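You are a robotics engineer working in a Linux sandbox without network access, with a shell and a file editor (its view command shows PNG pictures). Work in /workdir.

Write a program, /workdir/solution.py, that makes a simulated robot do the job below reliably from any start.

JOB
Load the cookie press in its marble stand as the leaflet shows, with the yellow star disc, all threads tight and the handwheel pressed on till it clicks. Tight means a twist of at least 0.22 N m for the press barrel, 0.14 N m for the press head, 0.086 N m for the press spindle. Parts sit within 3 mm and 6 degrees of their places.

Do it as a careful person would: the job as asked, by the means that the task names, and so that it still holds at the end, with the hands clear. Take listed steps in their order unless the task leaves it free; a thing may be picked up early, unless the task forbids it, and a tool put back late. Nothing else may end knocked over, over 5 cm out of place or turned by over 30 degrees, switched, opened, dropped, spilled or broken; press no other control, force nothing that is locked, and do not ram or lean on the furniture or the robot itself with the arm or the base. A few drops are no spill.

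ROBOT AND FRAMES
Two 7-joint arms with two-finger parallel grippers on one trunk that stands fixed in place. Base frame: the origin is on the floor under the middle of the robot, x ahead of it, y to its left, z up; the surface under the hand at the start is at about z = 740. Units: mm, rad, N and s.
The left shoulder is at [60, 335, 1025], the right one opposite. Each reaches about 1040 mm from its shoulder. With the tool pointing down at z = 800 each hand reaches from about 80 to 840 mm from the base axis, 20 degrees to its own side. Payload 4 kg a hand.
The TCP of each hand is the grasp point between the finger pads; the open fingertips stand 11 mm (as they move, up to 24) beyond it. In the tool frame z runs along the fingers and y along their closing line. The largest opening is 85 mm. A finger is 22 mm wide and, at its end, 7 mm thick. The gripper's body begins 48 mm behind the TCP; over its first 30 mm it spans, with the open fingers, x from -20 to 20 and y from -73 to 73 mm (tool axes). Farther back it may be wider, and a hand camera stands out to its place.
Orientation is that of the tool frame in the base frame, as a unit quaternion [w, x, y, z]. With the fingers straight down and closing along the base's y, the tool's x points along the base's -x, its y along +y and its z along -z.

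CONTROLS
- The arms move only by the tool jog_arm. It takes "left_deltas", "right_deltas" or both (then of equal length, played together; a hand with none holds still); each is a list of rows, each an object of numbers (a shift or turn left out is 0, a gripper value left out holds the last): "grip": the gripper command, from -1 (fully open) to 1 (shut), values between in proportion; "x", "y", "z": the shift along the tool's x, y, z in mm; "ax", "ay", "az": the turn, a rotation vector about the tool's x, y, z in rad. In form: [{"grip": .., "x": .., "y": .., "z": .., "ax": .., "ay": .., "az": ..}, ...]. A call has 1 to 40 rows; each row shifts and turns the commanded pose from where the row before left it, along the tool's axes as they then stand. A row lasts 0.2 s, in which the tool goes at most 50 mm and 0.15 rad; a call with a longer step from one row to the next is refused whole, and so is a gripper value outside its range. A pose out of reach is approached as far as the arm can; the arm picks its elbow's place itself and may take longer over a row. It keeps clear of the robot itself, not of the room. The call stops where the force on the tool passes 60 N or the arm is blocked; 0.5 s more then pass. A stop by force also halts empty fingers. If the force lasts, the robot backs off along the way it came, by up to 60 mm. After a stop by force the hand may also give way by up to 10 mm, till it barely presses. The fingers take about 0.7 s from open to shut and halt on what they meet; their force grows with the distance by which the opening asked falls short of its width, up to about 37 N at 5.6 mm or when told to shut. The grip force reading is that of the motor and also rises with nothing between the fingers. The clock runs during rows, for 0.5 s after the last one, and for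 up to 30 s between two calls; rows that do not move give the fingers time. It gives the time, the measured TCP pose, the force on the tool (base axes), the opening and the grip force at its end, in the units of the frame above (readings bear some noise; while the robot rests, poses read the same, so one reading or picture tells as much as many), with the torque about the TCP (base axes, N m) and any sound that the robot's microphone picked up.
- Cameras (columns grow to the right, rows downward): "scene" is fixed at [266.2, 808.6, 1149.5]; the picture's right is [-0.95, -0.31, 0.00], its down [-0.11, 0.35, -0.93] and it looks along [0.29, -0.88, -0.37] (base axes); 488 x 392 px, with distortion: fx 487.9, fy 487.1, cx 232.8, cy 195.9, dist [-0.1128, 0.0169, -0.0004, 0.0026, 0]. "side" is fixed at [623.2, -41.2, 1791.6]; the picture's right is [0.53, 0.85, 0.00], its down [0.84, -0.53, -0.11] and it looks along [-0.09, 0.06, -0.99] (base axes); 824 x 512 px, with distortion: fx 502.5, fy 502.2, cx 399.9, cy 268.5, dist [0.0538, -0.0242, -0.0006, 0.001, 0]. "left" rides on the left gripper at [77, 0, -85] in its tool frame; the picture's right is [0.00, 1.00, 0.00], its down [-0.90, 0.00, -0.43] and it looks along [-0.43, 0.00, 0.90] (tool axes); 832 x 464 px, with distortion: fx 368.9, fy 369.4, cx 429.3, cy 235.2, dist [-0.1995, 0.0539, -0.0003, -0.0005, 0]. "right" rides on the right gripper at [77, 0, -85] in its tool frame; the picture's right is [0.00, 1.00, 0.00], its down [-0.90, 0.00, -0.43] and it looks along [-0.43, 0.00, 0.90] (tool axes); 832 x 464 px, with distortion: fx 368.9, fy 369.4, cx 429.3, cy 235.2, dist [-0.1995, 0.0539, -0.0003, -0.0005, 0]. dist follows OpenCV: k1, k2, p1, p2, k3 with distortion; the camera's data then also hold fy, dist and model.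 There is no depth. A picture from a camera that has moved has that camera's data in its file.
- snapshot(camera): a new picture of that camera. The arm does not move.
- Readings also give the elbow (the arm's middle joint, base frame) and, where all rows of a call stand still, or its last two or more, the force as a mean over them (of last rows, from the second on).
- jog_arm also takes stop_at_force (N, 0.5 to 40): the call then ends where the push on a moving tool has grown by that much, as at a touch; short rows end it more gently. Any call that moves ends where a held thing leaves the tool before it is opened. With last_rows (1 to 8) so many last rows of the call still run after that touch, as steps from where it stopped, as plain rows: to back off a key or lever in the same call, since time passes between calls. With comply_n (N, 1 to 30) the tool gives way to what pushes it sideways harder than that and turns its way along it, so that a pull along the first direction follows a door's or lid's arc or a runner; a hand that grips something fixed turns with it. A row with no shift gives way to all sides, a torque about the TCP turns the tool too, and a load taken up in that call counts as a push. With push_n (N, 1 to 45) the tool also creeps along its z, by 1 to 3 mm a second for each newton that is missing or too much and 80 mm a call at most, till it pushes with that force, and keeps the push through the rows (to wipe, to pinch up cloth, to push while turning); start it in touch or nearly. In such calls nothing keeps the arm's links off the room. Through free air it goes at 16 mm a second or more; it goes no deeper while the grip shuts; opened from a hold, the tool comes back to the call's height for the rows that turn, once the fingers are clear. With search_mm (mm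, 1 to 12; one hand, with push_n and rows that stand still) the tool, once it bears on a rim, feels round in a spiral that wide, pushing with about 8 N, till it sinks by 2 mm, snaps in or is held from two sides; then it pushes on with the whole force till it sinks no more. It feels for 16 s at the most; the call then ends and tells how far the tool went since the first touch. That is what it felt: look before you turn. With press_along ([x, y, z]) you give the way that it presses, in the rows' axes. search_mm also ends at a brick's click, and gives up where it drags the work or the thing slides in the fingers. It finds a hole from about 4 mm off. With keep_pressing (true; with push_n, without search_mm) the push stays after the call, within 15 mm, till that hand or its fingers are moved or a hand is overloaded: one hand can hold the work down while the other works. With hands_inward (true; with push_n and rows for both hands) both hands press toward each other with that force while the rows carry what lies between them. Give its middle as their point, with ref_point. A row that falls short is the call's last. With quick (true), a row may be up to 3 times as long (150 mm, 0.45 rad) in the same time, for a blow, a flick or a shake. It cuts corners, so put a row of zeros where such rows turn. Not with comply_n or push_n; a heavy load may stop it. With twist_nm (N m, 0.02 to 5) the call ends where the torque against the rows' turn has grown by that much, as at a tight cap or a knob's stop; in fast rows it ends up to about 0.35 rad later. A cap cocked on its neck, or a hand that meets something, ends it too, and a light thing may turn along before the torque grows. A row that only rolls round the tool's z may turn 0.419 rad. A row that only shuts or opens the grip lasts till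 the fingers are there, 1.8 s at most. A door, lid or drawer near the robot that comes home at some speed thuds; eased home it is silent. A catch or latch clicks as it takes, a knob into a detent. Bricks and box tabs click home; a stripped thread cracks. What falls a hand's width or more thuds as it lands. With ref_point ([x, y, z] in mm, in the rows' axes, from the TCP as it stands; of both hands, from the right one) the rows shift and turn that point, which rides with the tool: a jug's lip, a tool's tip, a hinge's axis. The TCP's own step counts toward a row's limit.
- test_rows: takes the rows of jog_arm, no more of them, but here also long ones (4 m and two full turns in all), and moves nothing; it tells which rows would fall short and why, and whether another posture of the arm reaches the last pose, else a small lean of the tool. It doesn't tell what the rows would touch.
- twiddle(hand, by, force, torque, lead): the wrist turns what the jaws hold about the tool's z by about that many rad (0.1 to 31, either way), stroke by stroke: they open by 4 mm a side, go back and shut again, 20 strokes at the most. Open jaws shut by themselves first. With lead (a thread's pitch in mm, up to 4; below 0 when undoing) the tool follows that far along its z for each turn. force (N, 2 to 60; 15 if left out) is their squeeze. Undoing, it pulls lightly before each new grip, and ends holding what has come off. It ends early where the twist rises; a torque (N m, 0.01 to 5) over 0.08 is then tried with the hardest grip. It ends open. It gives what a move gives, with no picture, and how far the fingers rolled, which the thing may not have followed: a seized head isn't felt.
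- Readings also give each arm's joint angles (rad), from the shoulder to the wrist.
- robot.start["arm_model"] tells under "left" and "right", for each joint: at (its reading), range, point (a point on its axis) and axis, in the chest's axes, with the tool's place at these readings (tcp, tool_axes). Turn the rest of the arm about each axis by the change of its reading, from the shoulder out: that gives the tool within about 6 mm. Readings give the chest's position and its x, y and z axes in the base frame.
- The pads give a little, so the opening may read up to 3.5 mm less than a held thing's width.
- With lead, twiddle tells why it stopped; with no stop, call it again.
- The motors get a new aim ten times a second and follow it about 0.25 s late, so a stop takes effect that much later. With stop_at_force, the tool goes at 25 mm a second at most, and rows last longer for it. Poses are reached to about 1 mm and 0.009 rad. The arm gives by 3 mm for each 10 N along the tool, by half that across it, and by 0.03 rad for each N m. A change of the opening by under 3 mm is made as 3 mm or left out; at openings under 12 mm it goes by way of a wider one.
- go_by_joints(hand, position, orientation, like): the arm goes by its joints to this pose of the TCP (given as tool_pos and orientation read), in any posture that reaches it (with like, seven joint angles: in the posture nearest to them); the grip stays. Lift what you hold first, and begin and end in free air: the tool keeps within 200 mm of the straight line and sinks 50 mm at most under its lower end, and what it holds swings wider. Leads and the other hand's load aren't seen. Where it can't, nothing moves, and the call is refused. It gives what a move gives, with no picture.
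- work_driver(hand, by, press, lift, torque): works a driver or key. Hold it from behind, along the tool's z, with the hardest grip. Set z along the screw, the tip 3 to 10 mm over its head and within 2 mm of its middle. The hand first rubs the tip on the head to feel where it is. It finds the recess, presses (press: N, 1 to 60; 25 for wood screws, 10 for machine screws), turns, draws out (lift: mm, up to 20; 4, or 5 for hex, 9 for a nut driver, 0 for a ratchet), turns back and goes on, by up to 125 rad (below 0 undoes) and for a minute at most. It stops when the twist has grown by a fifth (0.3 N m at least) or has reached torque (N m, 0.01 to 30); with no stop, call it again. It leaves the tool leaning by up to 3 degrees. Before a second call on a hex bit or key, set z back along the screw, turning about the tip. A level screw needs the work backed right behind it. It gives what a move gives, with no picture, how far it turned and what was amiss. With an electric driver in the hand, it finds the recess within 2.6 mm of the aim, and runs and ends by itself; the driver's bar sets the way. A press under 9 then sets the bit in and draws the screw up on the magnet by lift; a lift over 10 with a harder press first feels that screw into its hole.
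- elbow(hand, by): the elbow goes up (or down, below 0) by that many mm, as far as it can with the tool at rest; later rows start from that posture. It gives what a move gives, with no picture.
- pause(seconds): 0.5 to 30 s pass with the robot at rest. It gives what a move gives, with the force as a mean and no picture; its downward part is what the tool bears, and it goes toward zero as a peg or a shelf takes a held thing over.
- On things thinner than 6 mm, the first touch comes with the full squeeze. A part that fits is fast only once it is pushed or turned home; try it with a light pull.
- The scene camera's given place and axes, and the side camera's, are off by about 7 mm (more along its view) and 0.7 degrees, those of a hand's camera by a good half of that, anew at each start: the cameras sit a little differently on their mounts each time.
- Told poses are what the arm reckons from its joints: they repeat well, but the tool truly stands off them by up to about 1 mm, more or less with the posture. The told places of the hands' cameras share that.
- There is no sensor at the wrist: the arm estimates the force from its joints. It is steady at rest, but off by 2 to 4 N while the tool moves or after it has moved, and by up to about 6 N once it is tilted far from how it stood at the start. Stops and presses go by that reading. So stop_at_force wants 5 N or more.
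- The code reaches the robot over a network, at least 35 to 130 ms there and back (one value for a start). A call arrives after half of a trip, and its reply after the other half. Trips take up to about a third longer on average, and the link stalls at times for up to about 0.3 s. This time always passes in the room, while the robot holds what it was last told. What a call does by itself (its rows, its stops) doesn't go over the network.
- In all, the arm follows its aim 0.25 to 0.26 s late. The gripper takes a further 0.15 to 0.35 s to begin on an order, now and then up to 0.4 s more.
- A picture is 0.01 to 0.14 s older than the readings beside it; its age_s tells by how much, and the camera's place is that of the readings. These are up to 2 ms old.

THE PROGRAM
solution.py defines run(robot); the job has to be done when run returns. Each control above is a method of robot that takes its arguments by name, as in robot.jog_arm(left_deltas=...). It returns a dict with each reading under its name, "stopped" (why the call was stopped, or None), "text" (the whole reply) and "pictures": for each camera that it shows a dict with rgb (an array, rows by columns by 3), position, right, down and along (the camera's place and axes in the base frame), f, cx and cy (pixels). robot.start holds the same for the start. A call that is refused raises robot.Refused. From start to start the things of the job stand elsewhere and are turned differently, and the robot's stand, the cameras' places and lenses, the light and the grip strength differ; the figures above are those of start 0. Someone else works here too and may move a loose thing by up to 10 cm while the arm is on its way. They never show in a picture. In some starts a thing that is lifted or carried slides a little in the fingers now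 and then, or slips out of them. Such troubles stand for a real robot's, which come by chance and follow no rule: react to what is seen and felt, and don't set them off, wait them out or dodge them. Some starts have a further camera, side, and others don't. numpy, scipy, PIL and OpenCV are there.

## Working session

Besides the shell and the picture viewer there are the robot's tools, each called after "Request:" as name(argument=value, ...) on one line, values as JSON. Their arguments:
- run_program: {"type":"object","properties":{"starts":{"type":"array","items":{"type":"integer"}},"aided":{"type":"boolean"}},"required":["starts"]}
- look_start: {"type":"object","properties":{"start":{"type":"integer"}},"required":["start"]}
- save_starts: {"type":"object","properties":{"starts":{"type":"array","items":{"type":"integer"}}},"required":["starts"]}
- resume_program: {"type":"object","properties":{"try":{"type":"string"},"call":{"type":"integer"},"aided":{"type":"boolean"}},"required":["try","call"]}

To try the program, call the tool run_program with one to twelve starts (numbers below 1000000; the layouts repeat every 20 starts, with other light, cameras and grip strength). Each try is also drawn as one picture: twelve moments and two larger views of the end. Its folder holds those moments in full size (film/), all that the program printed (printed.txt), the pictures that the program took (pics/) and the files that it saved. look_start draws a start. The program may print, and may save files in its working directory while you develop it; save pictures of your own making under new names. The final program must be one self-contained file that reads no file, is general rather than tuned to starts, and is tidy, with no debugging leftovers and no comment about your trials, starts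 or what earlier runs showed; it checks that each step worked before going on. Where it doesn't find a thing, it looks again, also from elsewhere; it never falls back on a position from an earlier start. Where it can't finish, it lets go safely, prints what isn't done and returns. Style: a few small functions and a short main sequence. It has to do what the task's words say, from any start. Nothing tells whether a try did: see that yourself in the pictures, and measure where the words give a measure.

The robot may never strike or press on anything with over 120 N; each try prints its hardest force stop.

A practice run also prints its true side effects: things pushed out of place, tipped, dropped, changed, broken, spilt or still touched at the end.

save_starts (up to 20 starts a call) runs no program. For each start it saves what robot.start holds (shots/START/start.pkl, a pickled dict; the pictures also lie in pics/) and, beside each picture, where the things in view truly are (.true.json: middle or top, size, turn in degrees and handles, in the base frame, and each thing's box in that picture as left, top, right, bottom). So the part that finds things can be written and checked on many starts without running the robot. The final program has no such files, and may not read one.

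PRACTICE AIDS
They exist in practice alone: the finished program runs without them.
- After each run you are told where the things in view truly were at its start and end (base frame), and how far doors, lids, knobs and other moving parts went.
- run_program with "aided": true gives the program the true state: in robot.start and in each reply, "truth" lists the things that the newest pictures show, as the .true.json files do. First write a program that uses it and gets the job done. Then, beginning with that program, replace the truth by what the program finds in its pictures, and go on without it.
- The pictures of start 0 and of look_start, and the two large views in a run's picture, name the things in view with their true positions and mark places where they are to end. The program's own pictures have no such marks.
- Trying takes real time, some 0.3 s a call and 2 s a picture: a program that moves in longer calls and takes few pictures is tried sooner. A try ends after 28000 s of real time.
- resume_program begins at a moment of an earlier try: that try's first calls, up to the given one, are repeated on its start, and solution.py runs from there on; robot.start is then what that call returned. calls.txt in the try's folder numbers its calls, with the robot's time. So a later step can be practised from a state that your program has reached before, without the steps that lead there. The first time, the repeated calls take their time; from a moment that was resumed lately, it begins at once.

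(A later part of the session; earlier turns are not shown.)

```bash
cd /workdir && cat press.py
```

```text
"""Load the cookie press in its marble stand, in the order that the leaflet shows.

The hand cameras are calibrated on the finger pads. Parts are found by laying their
outlines over the pictures, and are measured again in the fingers before they go in.
Poses are 4 x 4 matrices in mm; a part's frame has its origin at its foot, z along its axis.
"""
import itertools
from collections import namedtuple

import cv2
import numpy as np
from numpy import radians as rad
from numpy.linalg import inv, norm
from scipy.ndimage import map_coordinates
from scipy.spatial.transform import Rotation

# ------------------------------------------------------------------ the things

TABLE = 740
TRAY = TABLE + 4
CLEAR = TABLE + 128     # above all that stands in the trays
HOVER = 32              # from a held part's foot down to the rim that it is to enter

# A body of revolution: (radius, height) along its outside and its bore; either may be a hexagon.
Solid = namedtuple('Solid', 'outer bore hexagon', defaults=((), None))
# Read on circles (radius, height): hue in degrees, saturation, and value over the picture's median.
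Colour = namedtuple('Colour', 'circles hue saturation value', defaults=((-60, 300), (0, 1), (0, 9)))
# twist: the N m that count as tight.
Thread = namedtuple('Thread', 'pitch twist')
# seat: its foot's height over the stand's slab when home; rest: when it is set on (None: it is let fall).
# width: across the grip; hold: the fingertips' height over its foot; ask: the opening asked for to hold it.
Part = namedtuple('Part', 'name hand solid colour seat rest width hold ask lies thread',
                  defaults=(None, 0, 0, 0, TRAY, None))

SOCKET = Part('marble stand', 'left', Solid([(38, 0), (38, 10)], [(27.1, 0), (27.1, 10)], 'bore'),
              Colour([(34, 10)], value=(0, 0.7)), seat=0, lies=TABLE + 22)
RING = Part('nose ring', 'left',
            Solid([(26.5, 0), (26.5, 24)], [(15, 0), (15, 8), (22.6, 8), (22.6, 24)], 'outer'),
            Colour([(24.5, 24)], (10, 34), (0.4, 1)), seat=0, rest=0, width=53, hold=14)
DISC = Part('star disc', 'right', Solid([(21.75, 0), (21.75, 4)]),
            Colour([(17, 4)], (35, 60), (0.6, 1)), seat=8, width=43.5, hold=-1, ask=40, lies=TABLE + 16)
BARREL = Part('barrel', 'left', Solid([(22.1, 0), (22.1, 115)], [(19.1, 0), (19.1, 113.5), (20.2, 115)]),
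              Colour([(8, 115)], value=(0, 0.7)), seat=12, rest=18, width=44.5, hold=85, thread=Thread(3, 0.22))
COCOA = Part('cocoa dough', 'right', Solid([(17.6, 0), (17.6, 23.5), (15.5, 26)]),
             Colour([(8, 26)], (5, 30), (0.28, 0.7), (0, 1)), seat=12, width=35.5, hold=14, ask=33.8)
VANILLA = COCOA._replace(name='vanilla dough', colour=Colour([(8, 26)], (29, 62), (0.18, 0.58), (0.9, 9)), seat=38)
CHERRY = COCOA._replace(name='cherry dough', colour=Colour([(8, 26)], (-35, 8), (0.25, 0.58), (0.8, 9)), seat=64)
PISTON = Part('piston', 'left', Solid([(18.4, 0), (18.4, 17.5), (8, 17.5), (8, 36)]),
              Colour([(6, 30)], saturation=(0, 0.38), value=(0.95, 9)), seat=90, width=16, hold=24)
HEAD = Part('head', 'left',
            Solid([(26.6, 0), (26.6, 12.7), (25, 14.4), (11, 14.4), (11, 26)], [(5, 0), (5, 22), (6.7, 26)]),
            Colour([(19, 14)], (10, 34), (0.45, 1)), seat=117, rest=123, width=53.5, hold=2, thread=Thread(3, 0.14))
SPINDLE = Part('spindle', 'left',
               Solid([(3.9, 0), (5, 2), (5, 69.8), (12, 69.8), (12, 82.8), (5, 82.8), (5, 92.5), (3.5, 94)]),
               Colour([(9, 15), (8, 78)], saturation=(0, 0.38)), seat=126, rest=138, width=24, hold=68,
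               thread=Thread(4, 0.086))
WHEEL = Part('handwheel', 'left', Solid([(10, 0), (10, 14.8), (22.8, 14.8), (22.8, 25.7), (0, 29)]),
             Colour([(12, 27)], (-14, 11), (0.52, 1)), seat=209, rest=210, width=45.5, hold=10)
ORDER = (RING, DISC, BARREL, COCOA, VANILLA, CHERRY, PISTON, HEAD, SPINDLE, WHEEL)
DOUGHS = (COCOA, VANILLA, CHERRY)
RACKED_SPINDLE = [Solid([(12, 69.8), (12, 82.8)]), Solid([(13, 0), (13, 39.5)])]    # its collar over its holder


class Setback(Exception):
    """A step went wrong in a way that another try may mend."""


class Failure(Exception):
    """The job can't go on."""


def height(part):
    return part.solid.outer[-1][1]


def raised(solid, by):
    return Solid([(r, z + by) for r, z in solid.outer], [(r, z + by) for r, z in solid.bore], solid.hexagon)


# ------------------------------------------------------------------ poses

def frame(x=0.0, y=0.0, z=0.0, ax=0.0, ay=0.0, az=0.0):
    """The pose (or poses) with this shift and this rotation vector."""
    values = np.stack(np.broadcast_arrays(x, y, z, ax, ay, az), -1)
    pose = np.zeros(values.shape[:-1] + (4, 4))
    pose[..., :3, :3] = Rotation.from_rotvec(values[..., 3:]).as_matrix()
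    pose[..., :3, 3], pose[..., 3, 3] = values[..., :3], 1
    return pose


def between(a, b):
    """The shift and rotation vector that lead from pose a to pose b, in a's axes."""
    step = inv(a) @ b
    return np.r_[step[:3, 3], Rotation.from_matrix(step[:3, :3]).as_rotvec()]


def apply(pose, points):
    return points @ np.swapaxes(pose[..., :3, :3], -1, -2) + pose[..., None, :3, 3]


def shifted(pose, pivot, move):
    return pivot @ frame(*np.transpose(move)) @ inv(pivot) @ pose


def yaw(pose):
    return np.arctan2(-pose[0, 1], pose[1, 1])


def at_height(pose, z):
    return frame(z=z - pose[2, 3]) @ pose


def finger_tip(opening):
    """How far the fingertips stand beyond the TCP."""
    return np.sqrt(57.15 ** 2 - (opening / 2 - 5) ** 2) - 32.2


def grasp_at(z, opening, lean):
    """The tool's pose in a part's frame: fingertips at this height on its axis, wrist leaning back."""
    return frame(z=z, ay=np.pi - lean) @ frame(z=-finger_tip(opening))


# ------------------------------------------------------------------ seeing

MOUNT = frame(77, 0, -85, ay=rad(-25.44)) @ frame(az=np.pi / 2)
NUDGES = np.diag([0.1] * 3 + [0.002] * 3)


class View:
    """A hand camera's picture. Edges are rows of a point and a direction along the edge."""

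    def __init__(self, picture, tool_pos, opening, mount):
        self.lens, self.opening, self.held = picture, opening, None
        told = Rotation.from_matrix(np.array([picture[k] for k in ('right', 'down', 'along')]).T)
        self.tool = frame(*tool_pos, *(told * Rotation.from_matrix(MOUNT[:3, :3].T)).as_rotvec())
        self.camera = self.tool @ mount
        self.rgb = cv2.GaussianBlur(picture['rgb'].astype(np.float32), (0, 0), 0.8)
        self.hsv = cv2.cvtColor(cv2.GaussianBlur(self.rgb, (0, 0), 1.2), cv2.COLOR_RGB2HSV)
        self.hsv[..., 0] = (self.hsv[..., 0] + 60) % 360 - 60
        self.hsv[..., 2] /= np.median(self.hsv[..., 2])
        gx, gy = np.gradient(self.rgb, axis=1), np.gradient(self.rgb, axis=0)
        xx, yy, xy = (gx * gx).sum(2), (gy * gy).sum(2), (gx * gy).sum(2)
        self.noise = np.sqrt(np.median(xx + yy)) + 0.05
        field = np.dstack([xx - yy, 2 * xy]) / (xx + yy + (2.5 * self.noise) ** 2)[..., None]
        self.field = cv2.GaussianBlur(field.astype(np.float32), (0, 0), 0.8)
        self.size = np.array(self.rgb.shape[1::-1])

    def pixels(self, points):
        seen = apply(inv(self.camera), points)
        x, y = np.moveaxis(np.clip(seen[..., :2] / np.maximum(seen[..., 2:], 1e-3), -2, 2), -1, 0)
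        k1, k2, p1, p2, k3 = self.lens['dist']
        r2 = x * x + y * y
        gain = 1 + r2 * (k1 + r2 * (k2 + r2 * k3))
        u = x * gain + 2 * p1 * x * y + p2 * (r2 + 2 * x * x)
        v = y * gain + 2 * p2 * x * y + p1 * (r2 + 2 * y * y)
        return np.stack([self.lens['f'] * u + self.lens['cx'], self.lens['fy'] * v + self.lens['cy']], -1)

    def read(self, image, uv):
        index = np.clip(np.rint(uv).astype(int), 0, self.size - 1)
        return image[index[..., 1], index[..., 0]]

    def shows(self, colour, poses):
        """Whether a part at each of these poses would have its colour."""
        probes = np.array([polar(r, a, z) for r, z in colour.circles for a in rad(np.arange(0, 360, 45))])
        hsv = self.read(self.hsv, self.pixels(apply(poses, probes)))
        low, high = np.transpose(colour[1:])
        return ((hsv >= low) & (hsv <= high)).all(-1).mean(-1) >= 0.6

    def normals(self, edges, poses):
        """The pixels of edge points, and the directions across the edges there."""
        uv = self.pixels(apply(poses, edges[:, :3]))
        along = self.pixels(apply(poses, edges[:, :3] + 0.1 * edges[:, 3:])) - uv
        return uv, along[..., ::-1] * [1, -1] / (norm(along, axis=-1, keepdims=True) + 1e-9)

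    def rates(self, edges, pose, pivot):
        """How many pixels each edge point goes across its edge, per mm or rad about the pivot."""
        uv, n = self.normals(edges, pose)
        moved = self.pixels(apply(shifted(pose, pivot, NUDGES), edges[:, :3]))
        return ((moved - uv) * n).sum(-1).T / NUDGES.diagonal()

    def agreement(self, edges, poses):
        """How well the picture's own edges run along these: about 0 by chance, 1 at best."""
        uv, n = self.normals(edges, poses)
        field = self.read(self.field, uv)
        return (field[..., 0] * (n[..., 0] ** 2 - n[..., 1] ** 2) + field[..., 1] * 2 * n[..., 0] * n[..., 1]).mean(-1)

    def offsets(self, edges, pose, reach):
        """For each edge point, the pixels to the nearest edge in the picture, and how clear that is."""
        uv, n = self.normals(edges, pose)
        steps = np.arange(-reach - 1, reach + 1.1, 0.5)
        line = uv[:, None] + n[:, None] * steps[:, None]
        at = np.stack([line + side * n[:, None, ::-1] * [1, -1] for side in (-1, 0, 1)])
        profile = np.stack([map_coordinates(self.rgb[..., c], [at[..., 1], at[..., 0]], order=1, mode='nearest').mean(0)
                            for c in range(3)], -1)
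        slope = norm(profile[:, 2:] - profile[:, :-2], axis=-1)
        a, b, c = slope[:, :-2], slope[:, 1:-1], slope[:, 2:]
        clear = np.where((b >= a) & (b > c), b ** 2 / (b ** 2 + (3 * self.noise) ** 2), 0)
        best = np.arange(len(uv)), np.argmax(clear * np.exp(-0.5 * (steps[2:-2] / reach) ** 2), 1)
        peak = 0.25 * (a - c)[best] / np.minimum((a - 2 * b + c)[best], -1e-6)
        return steps[best[1] + 2] + np.clip(peak, -0.25, 0.25), clear[best]


def polar(r, angle, z):
    return r * np.cos(angle), r * np.sin(angle), z


def segment(a, b, spacing=2.0):
    a, way = np.array(a, float), np.subtract(b, a)
    count = max(int(norm(way) / spacing), 1)
    return [np.r_[a + way * (i + 0.5) / count, way / norm(way)] for i in range(count)]


def contours(profile, hexagon, eye):
    """The rims and flanks of one surface, as seen from the eye."""
    edges, corners = [], rad(np.arange(0, 361, 60))
    for r, z in profile:
        if hexagon:
            edges += [e for a, b in zip(corners, corners[1:]) for e in segment(polar(r / 0.866, a, z), polar(r / 0.866, b, z))]
        elif r:
            edges += [(*polar(r, a, z), -np.sin(a), np.cos(a), 0) for a in np.linspace(0, 2 * np.pi, int(3 * r) + 6)[1:]]
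    for (r, z0), (r1, z1) in zip(profile, profile[1:]):
        if r == r1:
            spread = np.arccos(r / max(norm(eye[:2]), r))
            sides = corners[1:] if hexagon else np.arctan2(eye[1], eye[0]) + np.array([-spread, spread])
            r = r / 0.866 if hexagon else r
            edges += [e for a in sides for e in segment(polar(r, a, z0), polar(r, a, z1), 3)]
    return edges


def inside(solid, points, margin=0.1):
    x, y, z = np.moveaxis(points, -1, 0)
    radius, flats = np.hypot(x, y), np.maximum(abs(y), 0.5 * abs(y) + 0.866 * abs(x))
    radii, heights = np.transpose(solid.outer)
    filled = (flats if solid.hexagon == 'outer' else radius) < np.interp(z, heights, radii, -9, -9) - margin
    if solid.bore:
        radii, heights = np.transpose(solid.bore)
        filled &= (flats if solid.hexagon == 'bore' else radius) > np.interp(z, heights, radii, -9, -9) + margin
    return filled


def outline(view, body, pose, screens=(), share=0.2):
    """The edges of a body's solids that the camera sees; none if the hand hides all but that share of them."""
    eye = (inv(pose) @ view.camera)[:3, 3]
    edges = np.array([e for s in body for e in contours(s.outer, s.hexagon == 'outer', eye)
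                      + contours(s.bore, s.hexagon == 'bore', eye)])
    rays = edges[:, None, :3] + (eye - edges[:, None, :3]) * (np.linspace(0.05, 0.9, 70) ** 2)[:, None]
    facing = ~np.any([inside(solid, rays) for solid in (*body, *screens)], (0, 2))
    edges, rays = edges[facing], rays[facing]
    x, y, z = np.moveaxis(apply(inv(view.tool) @ pose, rays), -1, 0)
    up, out = finger_tip(view.opening) - z, abs(y) - view.opening / 2
    hidden = (abs(x) < 14) & (up > -1) & (out > -0.7) & (out < 9 + 1.5 * up)
    if view.held:
        hidden |= inside(view.held[0]._replace(bore=()), apply(inv(view.held[1]) @ pose, rays), -1.5)
    uv = view.pixels(apply(pose, edges[:, :3]))
    seen = ~hidden.any(1) & ((uv > 3) & (uv < view.size - 4)).all(1)
    return edges[seen] if seen.sum() >= max(30, share * len(edges)) else None


def search(view, edges, pose, pivot, span):
    """The move about the pivot, on a grid within the span, that lays the edges best on the picture."""
    counts = np.rint(np.percentile(abs(view.rates(edges, pose, pivot)), 80, axis=0) * span / 2).astype(int)
    grid = np.array(list(itertools.product(*[np.linspace(-s, s, 2 * k + 1) if k else [0] for s, k in zip(span, counts)])))
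    few = edges[::len(edges) // 100 + 1]
    scores = np.concatenate([view.agreement(few, shifted(pose, pivot, moves))
                             for moves in np.array_split(grid, len(grid) // 2000 + 1)])
    return grid[np.argmax(scores)], scores.max()


def settle(view, edges, pose, pivot, span, move, reach):
    """Refine a move so that the edges fall on those in the picture; the span limits what they leave open."""
    now = shifted(pose, pivot, move)
    offset, clear = view.offsets(edges, now, reach)
    rates, prior = view.rates(edges, now, pivot), 4 / np.maximum(span, 1e-6) ** 2
    step = np.zeros(6)
    for width in (reach, 1, 0.5, 0.5):
        weighted = rates.T * clear * (400 / len(edges)) / (1 + ((offset - rates @ step) / width) ** 2)
        step = np.linalg.solve(weighted @ rates + np.diag(prior), weighted @ offset - prior * move)
    return move + step


def match(view, body, pose, span, pivot=None, screens=(), share=0.2):
    """The pose of a body within the span (mm, rad) of the given one, and the picture's agreement with it."""
    pivot, move = pose if pivot is None else pivot, np.zeros(6)
    for reach in (0, 2.5, 1.5, 1.5):
        edges = outline(view, body, shifted(pose, pivot, move), screens, share)
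        if edges is None:
            return pose, 0.0
        move = settle(view, edges, pose, pivot, span, move, reach) if reach else search(view, edges, pose, pivot, span)[0]
    pose = shifted(pose, pivot, move)
    return pose, view.agreement(edges, pose)


def scan(view, body, colour, z, screens=()):
< truncated lines 295-345 >
...(np.roll(self.read('orientation'), -1)).as_rotvec())

    def reaches(self, pose):
        return norm(pose[:3, 3] - WRIST * pose[:3, 2] - self.shoulder) < REACH

    def bearing(self, place):
        return np.arctan2(place[1, 3] - self.shoulder[1], place[0, 3] - self.shoulder[0])

    def facing(self, place, hexagon=None):
        """An upright frame at this place, turned so that the wrist is well within its range."""
        heading = self.bearing(place) + self.sign * rad(4 if hexagon else 12)
        if hexagon:
            heading += (yaw(place) - heading) % rad(60)
        return frame(*place[:3, 3], az=heading)

    def survey(self, index):
        x, y, z, lean = SURVEYS[index]
        return frame(x, y * self.sign, z, az=self.sign * rad(8)) @ frame(ay=np.pi - rad(lean))

    def follow(self, poses, **options):
        """Go through these poses, one a row. False if a stop ended it early."""
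        rows = [dict(zip(('x', 'y', 'z', 'ax', 'ay', 'az'), between(a, b).round(6).tolist()))
                for a, b in zip([self.aim, *poses], poses)]
        for first in range(0, len(rows), 40):
            self.reply = self.robot.jog_arm(**{f'{self.side}_deltas': rows[first:first + 40]}, **options)
            if self.reply['stopped']:
                self.aim = self.pose()
                return False
        self.aim = poses[-1]
        return True

    def line(self, pose, step):
        way = between(self.aim, pose)
        count = int(max(norm(way[:3]) / step, norm(way[3:]) / 0.14)) + 1
        return [self.aim @ frame(*way * (i + 1) / count) for i in range(count)]

    def move(self, *poses, step=45):
        for pose in poses:
            if not self.follow(self.line(pose, step)):
                raise Setback(self.reply['stopped'])

    def feel(self, pose, step=4, force=6):
        """Go slowly toward a pose. False if the tool met something on the way."""
        return self.follow(self.line(pose, step), stop_at_force=force)

    def rise(self, z):
        if self.aim[2, 3] < z - 2:
            self.move(at_height(self.aim, z), step=25)

    def trim(self, about):
        """Take it that the aim of this point (a frame in the tool) is where the point has got to."""
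        self.aim = frame(*(self.pose() @ about - self.aim @ about)[:3, 3]) @ self.aim

    def grip(self, opening):
        command = float(np.clip(1 - opening / 42.5, -1, 1))
        self.reply = self.robot.jog_arm(**{f'{self.side}_deltas': [{'grip': command}]})

    def pause(self, seconds=0.5):
        self.reply = self.robot.pause(seconds=seconds)

    def look(self):
        self.pause()
        picture = self.robot.snapshot(camera=self.side)['pictures'][self.side]
        return View(picture, self.read('tool_pos'), self.read('opening'), self.mount)

    def get_ready(self):
        """Take up a known posture, and calibrate the camera on the open fingers."""
        pose = self.survey(0)
        turn = np.roll(Rotation.from_matrix(pose[:3, :3]).as_quat(), 1)
        self.reply = self.robot.go_by_joints(hand=self.side, position=pose[:3, 3].tolist(), orientation=turn.tolist(),
                                             like=POSTURE)
        self.aim = self.pose()
        for index in range(len(SURVEYS)):
            self.move(self.survey(index))
            mount, score = calibrate(self.look())
            note('calibrate', self.side, between(MOUNT, mount), score)
            if score > 0.6:
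                self.mount = mount
                return
        raise Failure(f'the {self.side} camera does not make out its fingers')


# ------------------------------------------------------------------ the press

class Press:
    """The stand (place: the floor of its socket) with the parts that are in it so far."""

    def __init__(self):
        self.place, self.parts = None, [SOCKET]

    def solids(self, but=None):
        return [raised(part.solid, part.seat) for part in self.parts if part is not but]

    def topmost(self):
        return max(self.parts, key=lambda part: part.seat + height(part))

    def rim(self):
        return SOCKET.lies + self.topmost().seat + height(self.topmost())

    def find(self, arm):
        """Look for the stand's socket from one viewpoint after another."""
        for index in (2, 0, 1, 3, 4):
            arm.move(at_height(arm.survey(index), max(arm.aim[2, 3], SURVEYS[index][2])))
            place, score = scan(arm.look(), [SOCKET.solid], SOCKET.colour, SOCKET.lies, self.solids(but=SOCKET))
            note('find stand', place, score)
            if score > 0.4:
                self.place = frame(*place[:2, 3], SOCKET.lies, az=yaw(place))
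                return
        raise Failure('the marble stand is not to be seen')

    def measure(self, view):
        """Bring the place up to date from a close view of the topmost part. False if that isn't there."""
        top = self.topmost()
        body, pivot = [raised(top.solid, top.seat)], at_height(self.place, self.rim())
        span = (7, 7, 0.6, 0.005, 0.005, 0.12 * bool(top.solid.hexagon))
        pose, score = match(view, body, self.place, span, pivot, self.solids(but=top))
        note('measure press', top.name, between(pivot, pose @ inv(self.place) @ pivot), score, view=view, body=body, pose=pose, screens=self.solids(but=top))
        if score > 0.3:
            self.place = frame(*(pose @ inv(self.place) @ pivot)[:2, 3], SOCKET.lies, az=yaw(pose))
        return score > 0.3


# ------------------------------------------------------------------ the steps

def least_lean(arm, places, z, opening):
    """The most upright grasp with which the arm reaches all these places."""
    for lean in LEANS:
        grasp = grasp_at(max(z, min(z, 2) + 10 * np.sin(lean) * (z > 0)), opening, lean)
        if all(arm.reaches(place @ grasp) for place in places):
            return grasp
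    raise Setback('it is out of reach')


def plan_grasp(arm, part, place, press):
    hexagon, crossing = part.solid.hexagon, max(CLEAR, press.rim() + HOVER)
    places = [arm.facing(at_height(p, crossing), hexagon) for p in (place, press.place)]
    if part.thread:
        places[1] = places[1] @ frame(az=FIRST_TURN)
    return least_lean(arm, places, part.hold, part.width)


def approach(arm, part, press):
    """Find a part and bring the open hand over it. Gives its place and the grasp to use."""
    body = RACKED_SPINDLE if part is SPINDLE else [part.solid]
    turn = 0.1 * bool(part.solid.hexagon)
    for index in 2 * list(range(len(SURVEYS))):
        arm.rise(CLEAR + 25)
        arm.move(arm.survey(index))
        view = arm.look()
        place, score = scan(view, body, part.colour, part.lies)
        note('scan', part.name, index, place, score)
        if score < 0.36 or norm((place - press.place)[:2, 3]) < 45:
            continue
        place = arm.facing(at_height(place, part.lies), part.solid.hexagon)
        grasp = plan_grasp(arm, part, place, press)
        hover = frame(z=height(part) - part.hold + 30) @ place @ grasp
        arm.grip(part.width + 18)
        arm.move(at_height(hover, max(hover[2, 3], CLEAR + 25)))
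        if not arm.feel(hover, force=8):
            continue
        view = arm.look()
        seen, score = match(view, body, place, (10, 10, 1, 0, 0, turn))
        note('hover', part.name, between(place, seen), score, view=view, body=body, pose=seen)
        if score > 0.38 and view.shows(part.colour, seen):
            return at_height(seen, part.lies), grasp
    raise Failure(f'the {part.name} is not to be seen')


def pick(arm, part, press):
    place, grasp = approach(arm, part, press)
    over = frame(z=height(part) - part.hold + 15) @ place @ grasp
    arm.move(over)
    arm.trim(np.eye(4))
    if not arm.feel(place @ grasp, force=8):
        raise Setback('the fingers met something')
    if part.ask:
        arm.grip(part.width + 4)
    arm.grip(part.ask)
    arm.grasp = inv(place) @ arm.pose()
    note('gripped', part.name, arm.read('opening'), between(grasp, arm.grasp))
    if not -4 < arm.read('opening') - part.width < 2:
        raise Setback('the fingers missed it')
    arm.move(frame(z=42 if part is SPINDLE else 15) @ arm.aim, step=8)
    arm.rise(max(CLEAR, press.rim() + HOVER) + arm.grasp[2, 3])


def measure_held(arm, part):
    """Look how the part sits in the fingers, and give the picture."""
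    view = arm.look()
    expected, pivot = view.tool @ inv(arm.grasp), view.tool @ frame(z=finger_tip(part.width) - 6)
    turn = 0.03 * bool(part.solid.hexagon)
    pose, score = match(view, [part.solid], expected, (3, 1.5, 2.5, 0.005, 0.02, turn), pivot)
    note('held', part.name, between(expected, pose), score, view=view, body=[part.solid], pose=pose)
    if score < 0.25:
        raise Setback('it is not in the fingers')
    arm.grasp, view.held = inv(pose) @ view.tool, (part.solid, pose)
    return view


def carry(arm, part, press):
    """Bring the held part just over the press, upright and in line with it. Gives its pose there."""
    def over(gap):
        place = arm.facing(at_height(press.place, press.rim() + gap), part.solid.hexagon)
        return place @ frame(az=FIRST_TURN * bool(part.thread))

    arm.move(at_height(over(HOVER), max(CLEAR, press.rim() + HOVER)) @ arm.grasp, over(HOVER) @ arm.grasp, step=35)
    if not press.measure(measure_held(arm, part)):
        raise Failure('the press is not where it was')
    arm.move(over(5) @ arm.grasp, step=8)
    measure_held(arm, part)
    note('landing', between(arm.aim @ inv(arm.grasp), arm.pose() @ inv(arm.grasp)))
    arm.trim(inv(arm.grasp))
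    return over(2)


def set_on(arm, part, press):
    """Lower the held part till it rests on the press, or till the fingers are just over the rim."""
    over = carry(arm, part, press)
    if part.rest is None:
        tips = apply(arm.grasp, np.array([[x, 0, finger_tip(part.width)] for x in (-9, 9)]))
        goal = expected = press.rim() + 0.7 - tips[:, 2].min()
    else:
        expected = SOCKET.lies + part.rest
        goal = expected - 5
    arm.move(over @ arm.grasp, step=2)
    arm.feel(at_height(over, goal) @ arm.grasp, step=1.5)
    foot = arm.pose() @ inv(arm.grasp)
    note('set on', part.name, between(at_height(over, expected), foot), arm.read('wrist_force'), arm.reply['stopped'])
    if foot[2, 3] > expected + 2.2:
        raise Failure('it did not go in')


def let_go(arm, part):
    arm.grip(part.width + 9)
    arm.grasp = None


FIRST_TURN = rad(25)


def swing(arm, press, angle, drop=0.0, step=0.14, **options):
    """Turn the tool about the press's axis."""
    count = int(abs(angle) / step) + 1
    return arm.follow([shifted(arm.aim, press.place, (0, 0, -drop * t, 0, 0, angle * t))
                       for t in np.arange(1, count + 1) / count], **options)


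def widest_stroke(arm, part, press):
    """The tool's pose at the end of a stroke, and the angle that the arm can sweep up to it."""
    end = frame(*press.place[:2, 3], SOCKET.lies + part.rest, az=arm.bearing(press.place) + rad(5))
    strokes = []
    for lean in LEANS[:-2]:
        grasp = grasp_at(part.hold - 3, part.width, lean)
        reached = itertools.takewhile(lambda a: arm.reaches(end @ frame(az=a) @ grasp), rad(np.arange(0, 271, 5)))
        strokes.append((max(reached, default=0), -lean, end, grasp))
    sweep, lean, end, grasp = max(strokes, key=lambda stroke: stroke[:2])
    return end, grasp, sweep, lean


def twist(arm):
    readings = []
    for _ in range(3):
        arm.pause(1)
        readings.append(arm.read('moment')[2])
    note('twist', readings)
    return np.mean(readings)


def screw_home(arm, part, press):
    per_rad = part.thread.pitch / (2 * np.pi)
    travel = (part.rest - part.seat) / per_rad
    turned = FIRST_TURN + rad(7)
    swing(arm, press, -turned, turned * per_rad)
    let_go(arm, part)
    end, grasp, sweep, lean = widest_stroke(arm, part, press)
    note('stroke', np.degrees([sweep, lean]))
    arm.move(frame(z=-turned * per_rad) @ end @ grasp, step=5)
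    arm.trim(np.eye(4))
    arm.move(frame(z=-turned * per_rad) @ end @ grasp, step=5)
    while turned < travel + rad(200):
        swing(arm, press, sweep, step=0.14 if lean else 0.4)
        arm.grip(part.width - 3)
        drop = per_rad * np.clip(travel - turned, 0, sweep)
        swing(arm, press, -sweep, drop)
        turned += sweep
        note('turned', np.degrees(turned), arm.read('opening'), arm.read('finger_force'), arm.read('wrist_force'), arm.read('joint angles')[6], arm.reply['stopped'])
        late = turned > travel - rad(60)
        held = twist(arm) if late else 0
        arm.grip(part.width + 9)
        if late:
            note('net twist', held - twist(arm), truth=part.name)


def press_home(arm, part, press):
    for _ in range(25):
        arm.move(frame(z=-2) @ arm.aim, step=1)
        note('press', arm.pose()[:3, 3], arm.read('wrist_force'), arm.reply['text'].split('heard')[1:])
        if 'snap' in arm.reply['text'] or 'click' in arm.reply['text']:
            break
        if arm.read('wrist_force')[2] > 50:
            break
    arm.move(frame(z=(arm.pose() - arm.aim)[2, 3]) @ arm.aim, step=3)
    note('eased', arm.pose()[:3, 3], arm.read('wrist_force'))


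def inspect(arm, part, press):
    """Back off and look at the part in the press. Gives how far it stands over its seat, or None if it isn't there."""
    top = max(press.rim(), SOCKET.lies + part.seat + height(part))
    over = arm.facing(at_height(press.place, top))
    arm.move(frame(z=top + 12 - (arm.aim @ frame(z=finger_tip(part.width)))[2, 3]) @ arm.aim, step=10)
    arm.move(over @ least_lean(arm, [over], 40, part.width))
    view = arm.look()
    if part in DOUGHS:
        return 0 if press.measure(view) else None
    seat = frame(z=part.seat) @ press.place
    screens = [raised(solid, -part.seat) for solid in press.solids()]
    pose, score = match(view, [part.solid], seat, (3, 3, 6, 0.02, 0.02, 0.06 * bool(part.solid.hexagon)),
                        frame(z=height(part)) @ seat, screens)
    note('inspect', part.name, between(seat, pose), score, view=view, body=[part.solid], pose=pose, screens=screens, truth=part.name)
    return (pose - seat)[2, 3] if score > 0.25 else None


def fit(arm, part, press):
    pick(arm, part, press)
    set_on(arm, part, press)
    if part.thread:
        screw_home(arm, part, press)
    else:
        if part is WHEEL:
            press_home(arm, part, press)
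        let_go(arm, part)
    inspect(arm, part, press)
    press.parts.append(part)


def note(*args, **kwargs):
    pass


def run(robot):
    arms = {side: Arm(robot, side) for side in ('left', 'right')}
    press = Press()
    for arm in arms.values():
        arm.get_ready()
    press.find(arms['left'])
    for part in ORDER:
        arm = arms[part.hand]
        for other in arms.values():
            if other is not arm:
                other.move(other.survey(0))
        fit(arm, part, press)
    for arm in arms.values():
        arm.move(arm.survey(0))
```

```bash
cd /workdir && cat dev.py solution.py dv.py && ls runs && wc -l runs/010_start7/printed.txt
```

```text
"""Practice wrapper: logs calls and notes, saves views."""
import numpy as np, pickle, traceback, time, cv2
import press, dv
TRUE={'barrel':'press barrel','piston':'press piston','head':'press head','spindle':'press spindle','handwheel':'press handwheel'}
class Proxy:
    def __init__(s,r): s.r=r; s.start=r.start; s.Refused=r.Refused; s.t=0; s.n=0; s.truth={}; s.views=[]
    def __getattr__(s,k):
        def f(**a):
            r=getattr(s.r,k)(**a); s.n+=1; s.t=r.get('time',s.t)
            if k=='snapshot': s.truth={t['name']:t for t in r.get('truth') or []}
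            ex=[l for l in r['text'].split('\n') if not l.startswith(('time','left_','right_','chest','left j','right j','picture','Picture')) and l.strip()]
            if ex and k!='snapshot': print(f'      [{s.n}] {k}:',' | '.join(ex)[:260])
            return r
        return f
def fmt(a):
    if isinstance(a,np.ndarray) and a.shape==(4,4): return '(%.1f %.1f %.1f yaw %.1f)'%(*a[:3,3],np.degrees(press.yaw(a)))
    if isinstance(a,np.ndarray) and a.shape==(6,): return '[%.2f %.2f %.2f | %.2f %.2f %.2f]'%(*a[:3],*np.degrees(a[3:]))
    if isinstance(a,(float,np.floating)): return '%.2f'%a
    return str(a)
def run(robot,main=None):
    P=Proxy(robot); log=[]
    def note(*a,view=None,body=None,pose=None,screens=(),truth=None):
        print(f'{P.t:6.1f} [{P.n}]',*map(fmt,a))
        if view is not None:
            log.append(dict(tag=' '.join(map(str,a[:2])),n=P.n,picture={k:v for k,v in view.lens.items()},tool=view.tool,camera=view.camera,opening=view.opening,held=view.held and (tuple(view.held[0]),view.held[1]),body=[tuple(b) for b in body or []],pose=pose,screens=[tuple(b) for b in screens],truth=P.truth,score=a[-1]))
            if truth:
                t=P.truth.get(TRUE.get(truth,truth)); st=P.truth.get('marble stand')
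                if t: print('         TRUE',t['centre'][:2],t['foot_top_z'],'yaw',t['yaw'],'tilt',t['tilt'],'stand',st and (st['centre'][:2],st['yaw']))
    press.note=note
    try: (main or press.run)(P)
    except Exception: traceback.print_exc(file=__import__('sys').stdout)
    finally: pickle.dump(log,open('log.pkl','wb'))
import sys; sys.path.insert(0,'/workdir')
import importlib, dev
def run(robot): dev.run(robot)
import pickle,glob,json,cv2,numpy as np
np.set_printoptions(precision=2,suppress=True,linewidth=200)
def start(s): return pickle.load(open(f'/workdir/shots/{s}/start.pkl','rb'))
def truth(s):
    T={}
    for f in glob.glob(f'/workdir/shots/{s}/pics/*.true.json'):
        for t in json.load(open(f))['things']: T[t['name']]=t
    return T
def load(a):
    r,n=a.split('/'); return pickle.load(open(glob.glob(f'/workdir/runs/{r}*/{n}.pkl')[0],'rb'))
def draw(v,uv,uv2=None,sc=4,pad=14,txt=None,box=None):
    B=uv if box is None else box
    x0,y0=np.maximum(B.min(0)-pad,0).astype(int); x1,y1=(B.max(0)+pad).astype(int)
    im=v.lens['rgb'][:,:,::-1].astype(float); im=np.clip(255*(im/np.percentile(im,99.5))**.8,0,255).astype(np.uint8)[y0:y1,x0:x1]
    if im.size==0: return np.zeros((10,10,3),np.uint8)
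    if sc is None or sc>30: sc=(sc or 480)/max(im.shape[:2])
    im=cv2.resize(im,None,fx=sc,fy=sc,interpolation=cv2.INTER_CUBIC)
    for U,c in((uv,(0,255,0)),(uv2,(255,0,255))):
        if U is not None:
            for u in U: cv2.circle(im,tuple(np.round((u-[x0,y0]+.5)*sc-.5).astype(int)),1,c,-1)
    if txt: cv2.putText(im,txt,(3,16),0,.55,(0,255,255),2)
    return im
def tile(ims,name,cols=4,size=480):
    out=[]
    for im in ims:
        f=size/max(im.shape[:2])
        if abs(f-1)>.02: im=cv2.resize(im,None,fx=f,fy=f,interpolation=cv2.INTER_AREA)
        o=np.zeros((size,size,3),np.uint8); im=im[:size,:size]; o[:im.shape[0],:im.shape[1]]=im; out.append(o)
    while len(out)%cols: out.append(out[0]*0)
    cv2.imwrite('/workdir/tmp/'+name+'.png',np.vstack([np.hstack(out[i:i+cols]) for i in range(0,len(out),cols)]))
002_start2
003_start2
004_start2
005_start2
006_start2
007_start2
008_start2
009_start2
010_start7
107 runs/010_start7/printed.txt
```

```bash
cd /workdir && sed -n 293,348p press.py; cat runs/010_start7/printed.txt
```

```text
def scan(view, body, colour, z, screens=()):
    """The best match of an upright body anywhere on the table, or None."""
    turn = 0.52 * any(solid.hexagon for solid in body)
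    spots = frame(*np.mgrid[-20:20:4, -20:20:4].reshape(2, -1))
    guesses = []
    for x, y in itertools.product(range(340, 900, 40), range(-560, 600, 40)):
        cell = frame(x, y, z)
        uv = view.pixels(cell[None, :3, 3])
        if ((uv > 0) & (uv < view.size)).all() and view.shows(colour, cell @ spots).any():
            edges = outline(view, body, cell, screens, 0.7)
            if edges is not None:
                move, score = search(view, edges, cell, cell, (21, 21, 0, 0, 0, turn))
                guesses.append((score, cell @ frame(*move)))
    guesses = sorted((g for g in guesses if view.shows(colour, g[1])), key=lambda g: -g[0])
    found = [match(view, body, pose, (5, 5, 3, 0, 0, turn / 3), None, screens, 0.8) for _, pose in guesses[:4]]
    return max(found, key=lambda f: f[1], default=(None, 0.0))


def calibrate(view):
    """The camera's true mount, from a picture of the wide open pads, and the picture's agreement with it."""
    lines = (((-6, 0, 11), (5, 0, 11), 1), ((-11, 0, -24), (-11, 0, 5), 1.5), ((11, 1.4, -24), (11, 1.4, 4), 1.5),
             ((11, 6.45, -24), (11, 6.45, 4), 1.5), ((11, 2, -26.5), (11, 6, -26.5), 0.5), ((10, 1, 8.8), (10, 5, 8.8), 0.5))
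    edges = np.array([e for side in (-1, 1) for *ends, spacing in lines
                      for e in segment(*[(x, side * (42.5 + y), z) for x, y, z in ends], spacing)])
    move, _ = search(view, edges, view.tool, view.camera, (9, 9, 16, 0, 0, 0))
    for reach in (3, 2, 1.5, 1.5):
        move = settle(view, edges, view.tool, view.camera, (12, 12, 16, 0.025, 0.025, 0.025), move, reach)
    return MOUNT @ inv(frame(*move)), view.agreement(edges, shifted(view.tool, view.camera, move))


# ------------------------------------------------------------------ the arms

POSTURE = [-0.15, 0.45, -0.7, 1.45, 0.3, 1.35, 2.5]     # elbow up and out; the arms' joints are mirrored
SURVEYS = ((555, 275, 1030, 0), (660, 275, 1010, 9), (570, 90, 1080, 5), (470, 280, 1020, 0), (600, 430, 1020, 5))
LEANS = rad(np.arange(0, 37, 3))
WRIST, REACH = 310, 716     # from the wrist to the TCP, and the farthest from the shoulder to the wrist


class Arm:
    """One arm, with the pose last commanded (aim) and the tool's pose in the frame of what it holds (grasp)."""

    def __init__(self, robot, side):
        self.robot, self.side, self.reply = robot, side, robot.start
        self.sign = 1 if side == 'left' else -1
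        self.shoulder = np.add(robot.start['chest position'], [60, 335 * self.sign, 0])
        self.aim, self.mount, self.grasp = self.pose(), MOUNT, None

    def read(self, name):
        return self.reply[f'{self.side}_{name}']

    def pose(self):
        return frame(*self.read('tool_pos'), *Rotation.from_quat(np.roll(self.read('orientation'), -1)).as_rotvec())

    def reaches(self, pose):
        return norm(pose[:3, 3] - WRIST * pose[:3, 2] - self.shoulder) < REACH

   3.2 [4] calibrate left [-4.47 1.98 5.40 | -0.06 -0.78 0.04] 0.87
   7.1 [8] calibrate right [-3.83 -1.49 1.47 | -0.52 0.39 -0.15] 0.92
  10.0 [11] find stand (743.4 -2.9 759.8 yaw -17.2) 0.79
  14.6 [15] scan nose ring 0 (584.8 212.6 742.6 yaw -6.6) 0.80
  24.0 [20] hover nose ring [-0.34 -0.54 -0.50 | 0.00 0.00 0.17] 0.73
  29.6 [23] gripped nose ring 52.60 [0.32 -0.77 -0.56 | 0.21 0.25 0.00]
  36.9 [29] held nose ring [-0.69 -0.82 -0.22 | -0.03 -0.01 0.05] 0.76
  36.9 [29] measure press marble stand [-0.89 -0.16 -0.42 | 0.00 -0.05 0.43] 0.76
  39.6 [32] held nose ring [-0.20 0.00 0.11 | 0.00 0.20 0.02] 0.74
  39.6 [32] landing [0.42 -0.43 -0.54 | -0.12 0.29 -0.06]
      [34] jog_arm: stopped in row 12 (left hand): the force on the tool changed by as much as was asked; the commanded pose now lies on the row's line, as far along as the tool got
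  44.0 [34] set on nose ring [-0.63 -0.05 0.00 | -0.18 0.13 -0.05] [-0.8, -1.5, 1.5] stopped in row 12 (left hand): the force on the tool changed by as much as was asked; the commanded pose now lies on the row's line, as far along as the tool got
  48.4 [39] inspect nose ring [-0.52 0.10 -0.15 | 0.09 0.09 -0.21] 0.73
         TRUE [742.0, -2.0] [762.0, 786.0] yaw -107.0 tilt 0 stand ([742.0, -2.0], -167.0)
  53.5 [43] scan star disc 0 (569.8 -290.2 755.0 yaw 0.0) 0.94
  62.3 [48] hover star disc [-0.34 -0.14 0.10 | -0.00 0.00 -0.00] 0.91
  67.2 [52] gripped star disc 42.90 [0.37 -0.79 0.48 | -0.15 0.05 0.05]
  74.2 [58] held star disc [0.27 -0.75 -0.13 | 0.20 -0.15 0.04] 0.73
  74.2 [58] measure press nose ring [-0.39 0.54 -0.11 | 0.01 -0.01 -0.09] 0.65
  76.9 [61] held star disc [-0.21 0.03 0.19 | 0.15 -0.01 0.03] 0.79
  76.9 [61] landing [-0.65 -0.32 1.38 | 0.30 -0.27 0.08]
  79.2 [63] set on star disc [0.33 -0.54 -0.78 | 0.35 -0.26 -0.02] [-0.6, 0.5, -0.5] None
  83.0 [68] inspect star disc [-0.57 0.25 -0.06 | -0.30 0.26 -0.00] 0.51
         TRUE [741.0, -2.0] [770.0, 774.0] yaw -63.0 tilt 0 stand ([742.0, -2.0], -167.0)
  88.3 [72] scan barrel 0 (598.1 274.5 744.3 yaw -0.0) 0.51
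  93.3 [77] hover barrel [2.40 -2.94 -0.05 | -0.00 0.00 0.00] 0.04
  95.8 [80] scan barrel 1 (733.9 195.7 743.1 yaw 0.0) 0.72
 101.8 [85] hover barrel [0.10 0.02 -0.32 | 0.00 -0.00 0.00] 0.67
 107.7 [88] gripped barrel 44.50 [-0.20 -0.24 0.30 | -0.04 -0.09 0.08]
 115.9 [94] held barrel [-0.03 -0.09 -4.18 | 0.08 -0.22 0.03] 0.79
 115.9 [94] measure press nose ring [-0.38 -0.15 0.14 | 0.02 -0.00 -0.03] 0.75
 118.3 [97] held barrel [0.05 0.02 -0.01 | 0.01 -0.02 0.00] 0.81
 118.3 [97] landing [0.08 -1.58 -0.52 | -0.21 0.06 0.11]
      [99] jog_arm: stopped in row 9 (left hand): the force on the tool changed by as much as was asked; the commanded pose now lies on the row's line, as far along as the tool got
 122.3 [99] set on barrel [0.47 0.13 -0.11 | -0.21 -0.07 0.11] [-0.5, -0.1, 2.2] stopped in row 9 (left hand): the force on the tool changed by as much as was asked; the commanded pose now lies on the row's line, as far along as the tool got
 124.9 [101] stroke [ 55. -27.]
 132.4 [106] turned 87.00 44.50 16.60 [0.3, -3.0, -0.2] 2.49 None
 140.2 [110] turned 142.00 44.10 17.00 [0.3, -2.5, 2.3] 2.50 None
 146.8 [114] turned 197.00 44.50 16.70 [-1.1, -4.7, 1.8] 2.51 None
 153.3 [118] turned 252.00 44.50 17.50 [-0.4, -2.9, 1.2] 2.51 None
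 159.7 [122] turned 307.00 44.10 17.10 [-1.2, -3.2, -0.4] 2.51 None
 166.3 [126] turned 362.00 44.50 17.50 [-0.2, -5.1, 0.7] 2.51 None
 173.2 [130] turned 417.00 43.70 17.00 [-0.3, -2.6, 1.0] 2.52 None
 179.8 [134] turned 472.00 44.50 16.10 [0.4, -3.9, 0.0] 2.53 None
 186.3 [138] turned 527.00 44.10 17.40 [-1.1, -5.2, -0.1] 2.53 None
 192.8 [142] turned 582.00 44.50 17.30 [-0.7, -3.9, 1.1] 2.54 None
 198.9 [146] turned 637.00 44.10 16.50 [-0.3, -3.3, 0.5] 2.55 None
 205.3 [150] turned 692.00 44.50 17.40 [-1.1, -4.8, 0.7] 2.54 None
 210.1 [153] twist [-0.04, -0.04, -0.02]
 216.0 [157] twist [-0.2, -0.2, -0.21]
 216.0 [157] net twist 0.17
 221.2 [160] turned 747.00 44.50 17.20 [-0.8, -4.4, 0.9] 2.55 None
 226.0 [163] twist [0.25, 0.23, 0.21]
 231.9 [167] twist [0.06, 0.06, 0.08]
 231.9 [167] net twist 0.16
 237.6 [170] turned 802.00 44.10 19.00 [-2.7, -3.2, 0.6] 2.55 None
 242.3 [173] twist [-0.04, -0.06, -0.07]
 248.3 [177] twist [-0.05, -0.06, -0.05]
 248.3 [177] net twist -0.00
 254.0 [180] turned 857.00 44.10 18.30 [-1.8, -3.4, 0.5] 2.56 None
 258.8 [183] twist [-0.03, -0.04, -0.05]
 264.7 [187] twist [-0.21, -0.2, -0.21]
 264.7 [187] net twist 0.17
 269.9 [190] turned 912.00 44.10 15.90 [-2.1, -3.0, 0.4] 2.56 None
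 274.7 [193] twist [0.12, 0.1, 0.08]
 280.4 [197] twist [-0.12, -0.11, -0.12]
 280.4 [197] net twist 0.22
 285.6 [200] turned 967.00 44.10 16.70 [-0.7, -3.4, 0.7] 2.56 None
 290.4 [203] twist [-0.03, -0.04, -0.04]
 296.3 [207] twist [-0.08, -0.08, -0.08]
 296.3 [207] net twist 0.04
 300.3 [211] inspect barrel [1.43 0.01 -0.96 | 0.15 -0.11 0.00] 0.73
         TRUE [742.0, -2.0] [774.0, 889.0] yaw -98.0 tilt 0 stand ([742.0, -2.0], -167.0)
 305.3 [215] scan cocoa dough 0 (694.7 -282.1 743.3 yaw 0.0) 0.80
 313.3 [220] hover cocoa dough [-0.75 -0.08 0.27 | -0.00 0.00 -0.00] 0.74
 318.4 [224] gripped cocoa dough 33.90 [-0.30 -0.52 -0.53 | -0.06 -0.09 -0.18]
 325.6 [230] held cocoa dough [4.63 -0.29 -2.69 | -0.03 -1.25 -0.01] 0.57
 325.6 [230] measure press barrel [0.82 0.18 -0.47 | 0.01 0.02 0.00] 0.74
 328.3 [233] held cocoa dough [-0.12 -0.00 0.08 | 0.02 -0.04 0.00] 0.50
 328.3 [233] landing [-1.55 -0.52 0.31 | -0.19 -0.15 0.27]
 332.2 [235] set on cocoa dough [-0.29 0.06 -0.55 | -0.17 -0.19 0.28] [0.2, 2.0, -0.5] None
 336.3 [240] measure press barrel [-0.23 -0.21 -0.37 | 0.05 -0.02 0.00] 0.57
 341.5 [244] scan vanilla dough 0 (540.9 -390.0 744.8 yaw -0.0) 0.39
 349.9 [249] hover vanilla dough [-10.10 -6.34 0.34 | 0.00 -0.00 -0.00] 0.20
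 353.9 [253] scan vanilla dough 1 (699.5 -362.3 742.6 yaw 0.0) 0.76
 361.9 [258] hover vanilla dough [-0.62 0.30 0.64 | 0.00 0.00 -0.00] 0.78
      [262] jog_arm: stopped in row 1 (right hand): the held thing left the tool; the commanded pose is now the measured one
 367.9 [262] gripped vanilla dough 33.90 [-0.49 -0.78 1.80 | -0.18 0.08 -0.18]
 377.0 [268] held vanilla dough [0.20 -1.18 -1.33 | -0.02 -0.46 -0.01] 0.08
Traceback (most recent call last):
  File "/workdir/dev.py", line 30, in run
    try: (main or press.run)(P)
         ~~~~~~~~~~~~~~~~~~~^^^
  File "/workdir/press.py", line 694, in run
    fit(arm, part, press)
    ~~~^^^^^^^^^^^^^^^^^^
  File "/workdir/press.py", line 668, in fit
    set_on(arm, part, press)
    ~~~~~~^^^^^^^^^^^^^^^^^^
  File "/workdir/press.py", line 561, in set_on
    over = carry(arm, part, press)
  File "/workdir/press.py", line 550, in carry
    if not press.measure(measure_held(arm, part)):
                         ~~~~~~~~~~~~^^^^^^^^^^^
  File "/workdir/press.py", line 538, in measure_held
    raise Setback('it is not in the fingers')
press.Setback: it is not in the fingers
```

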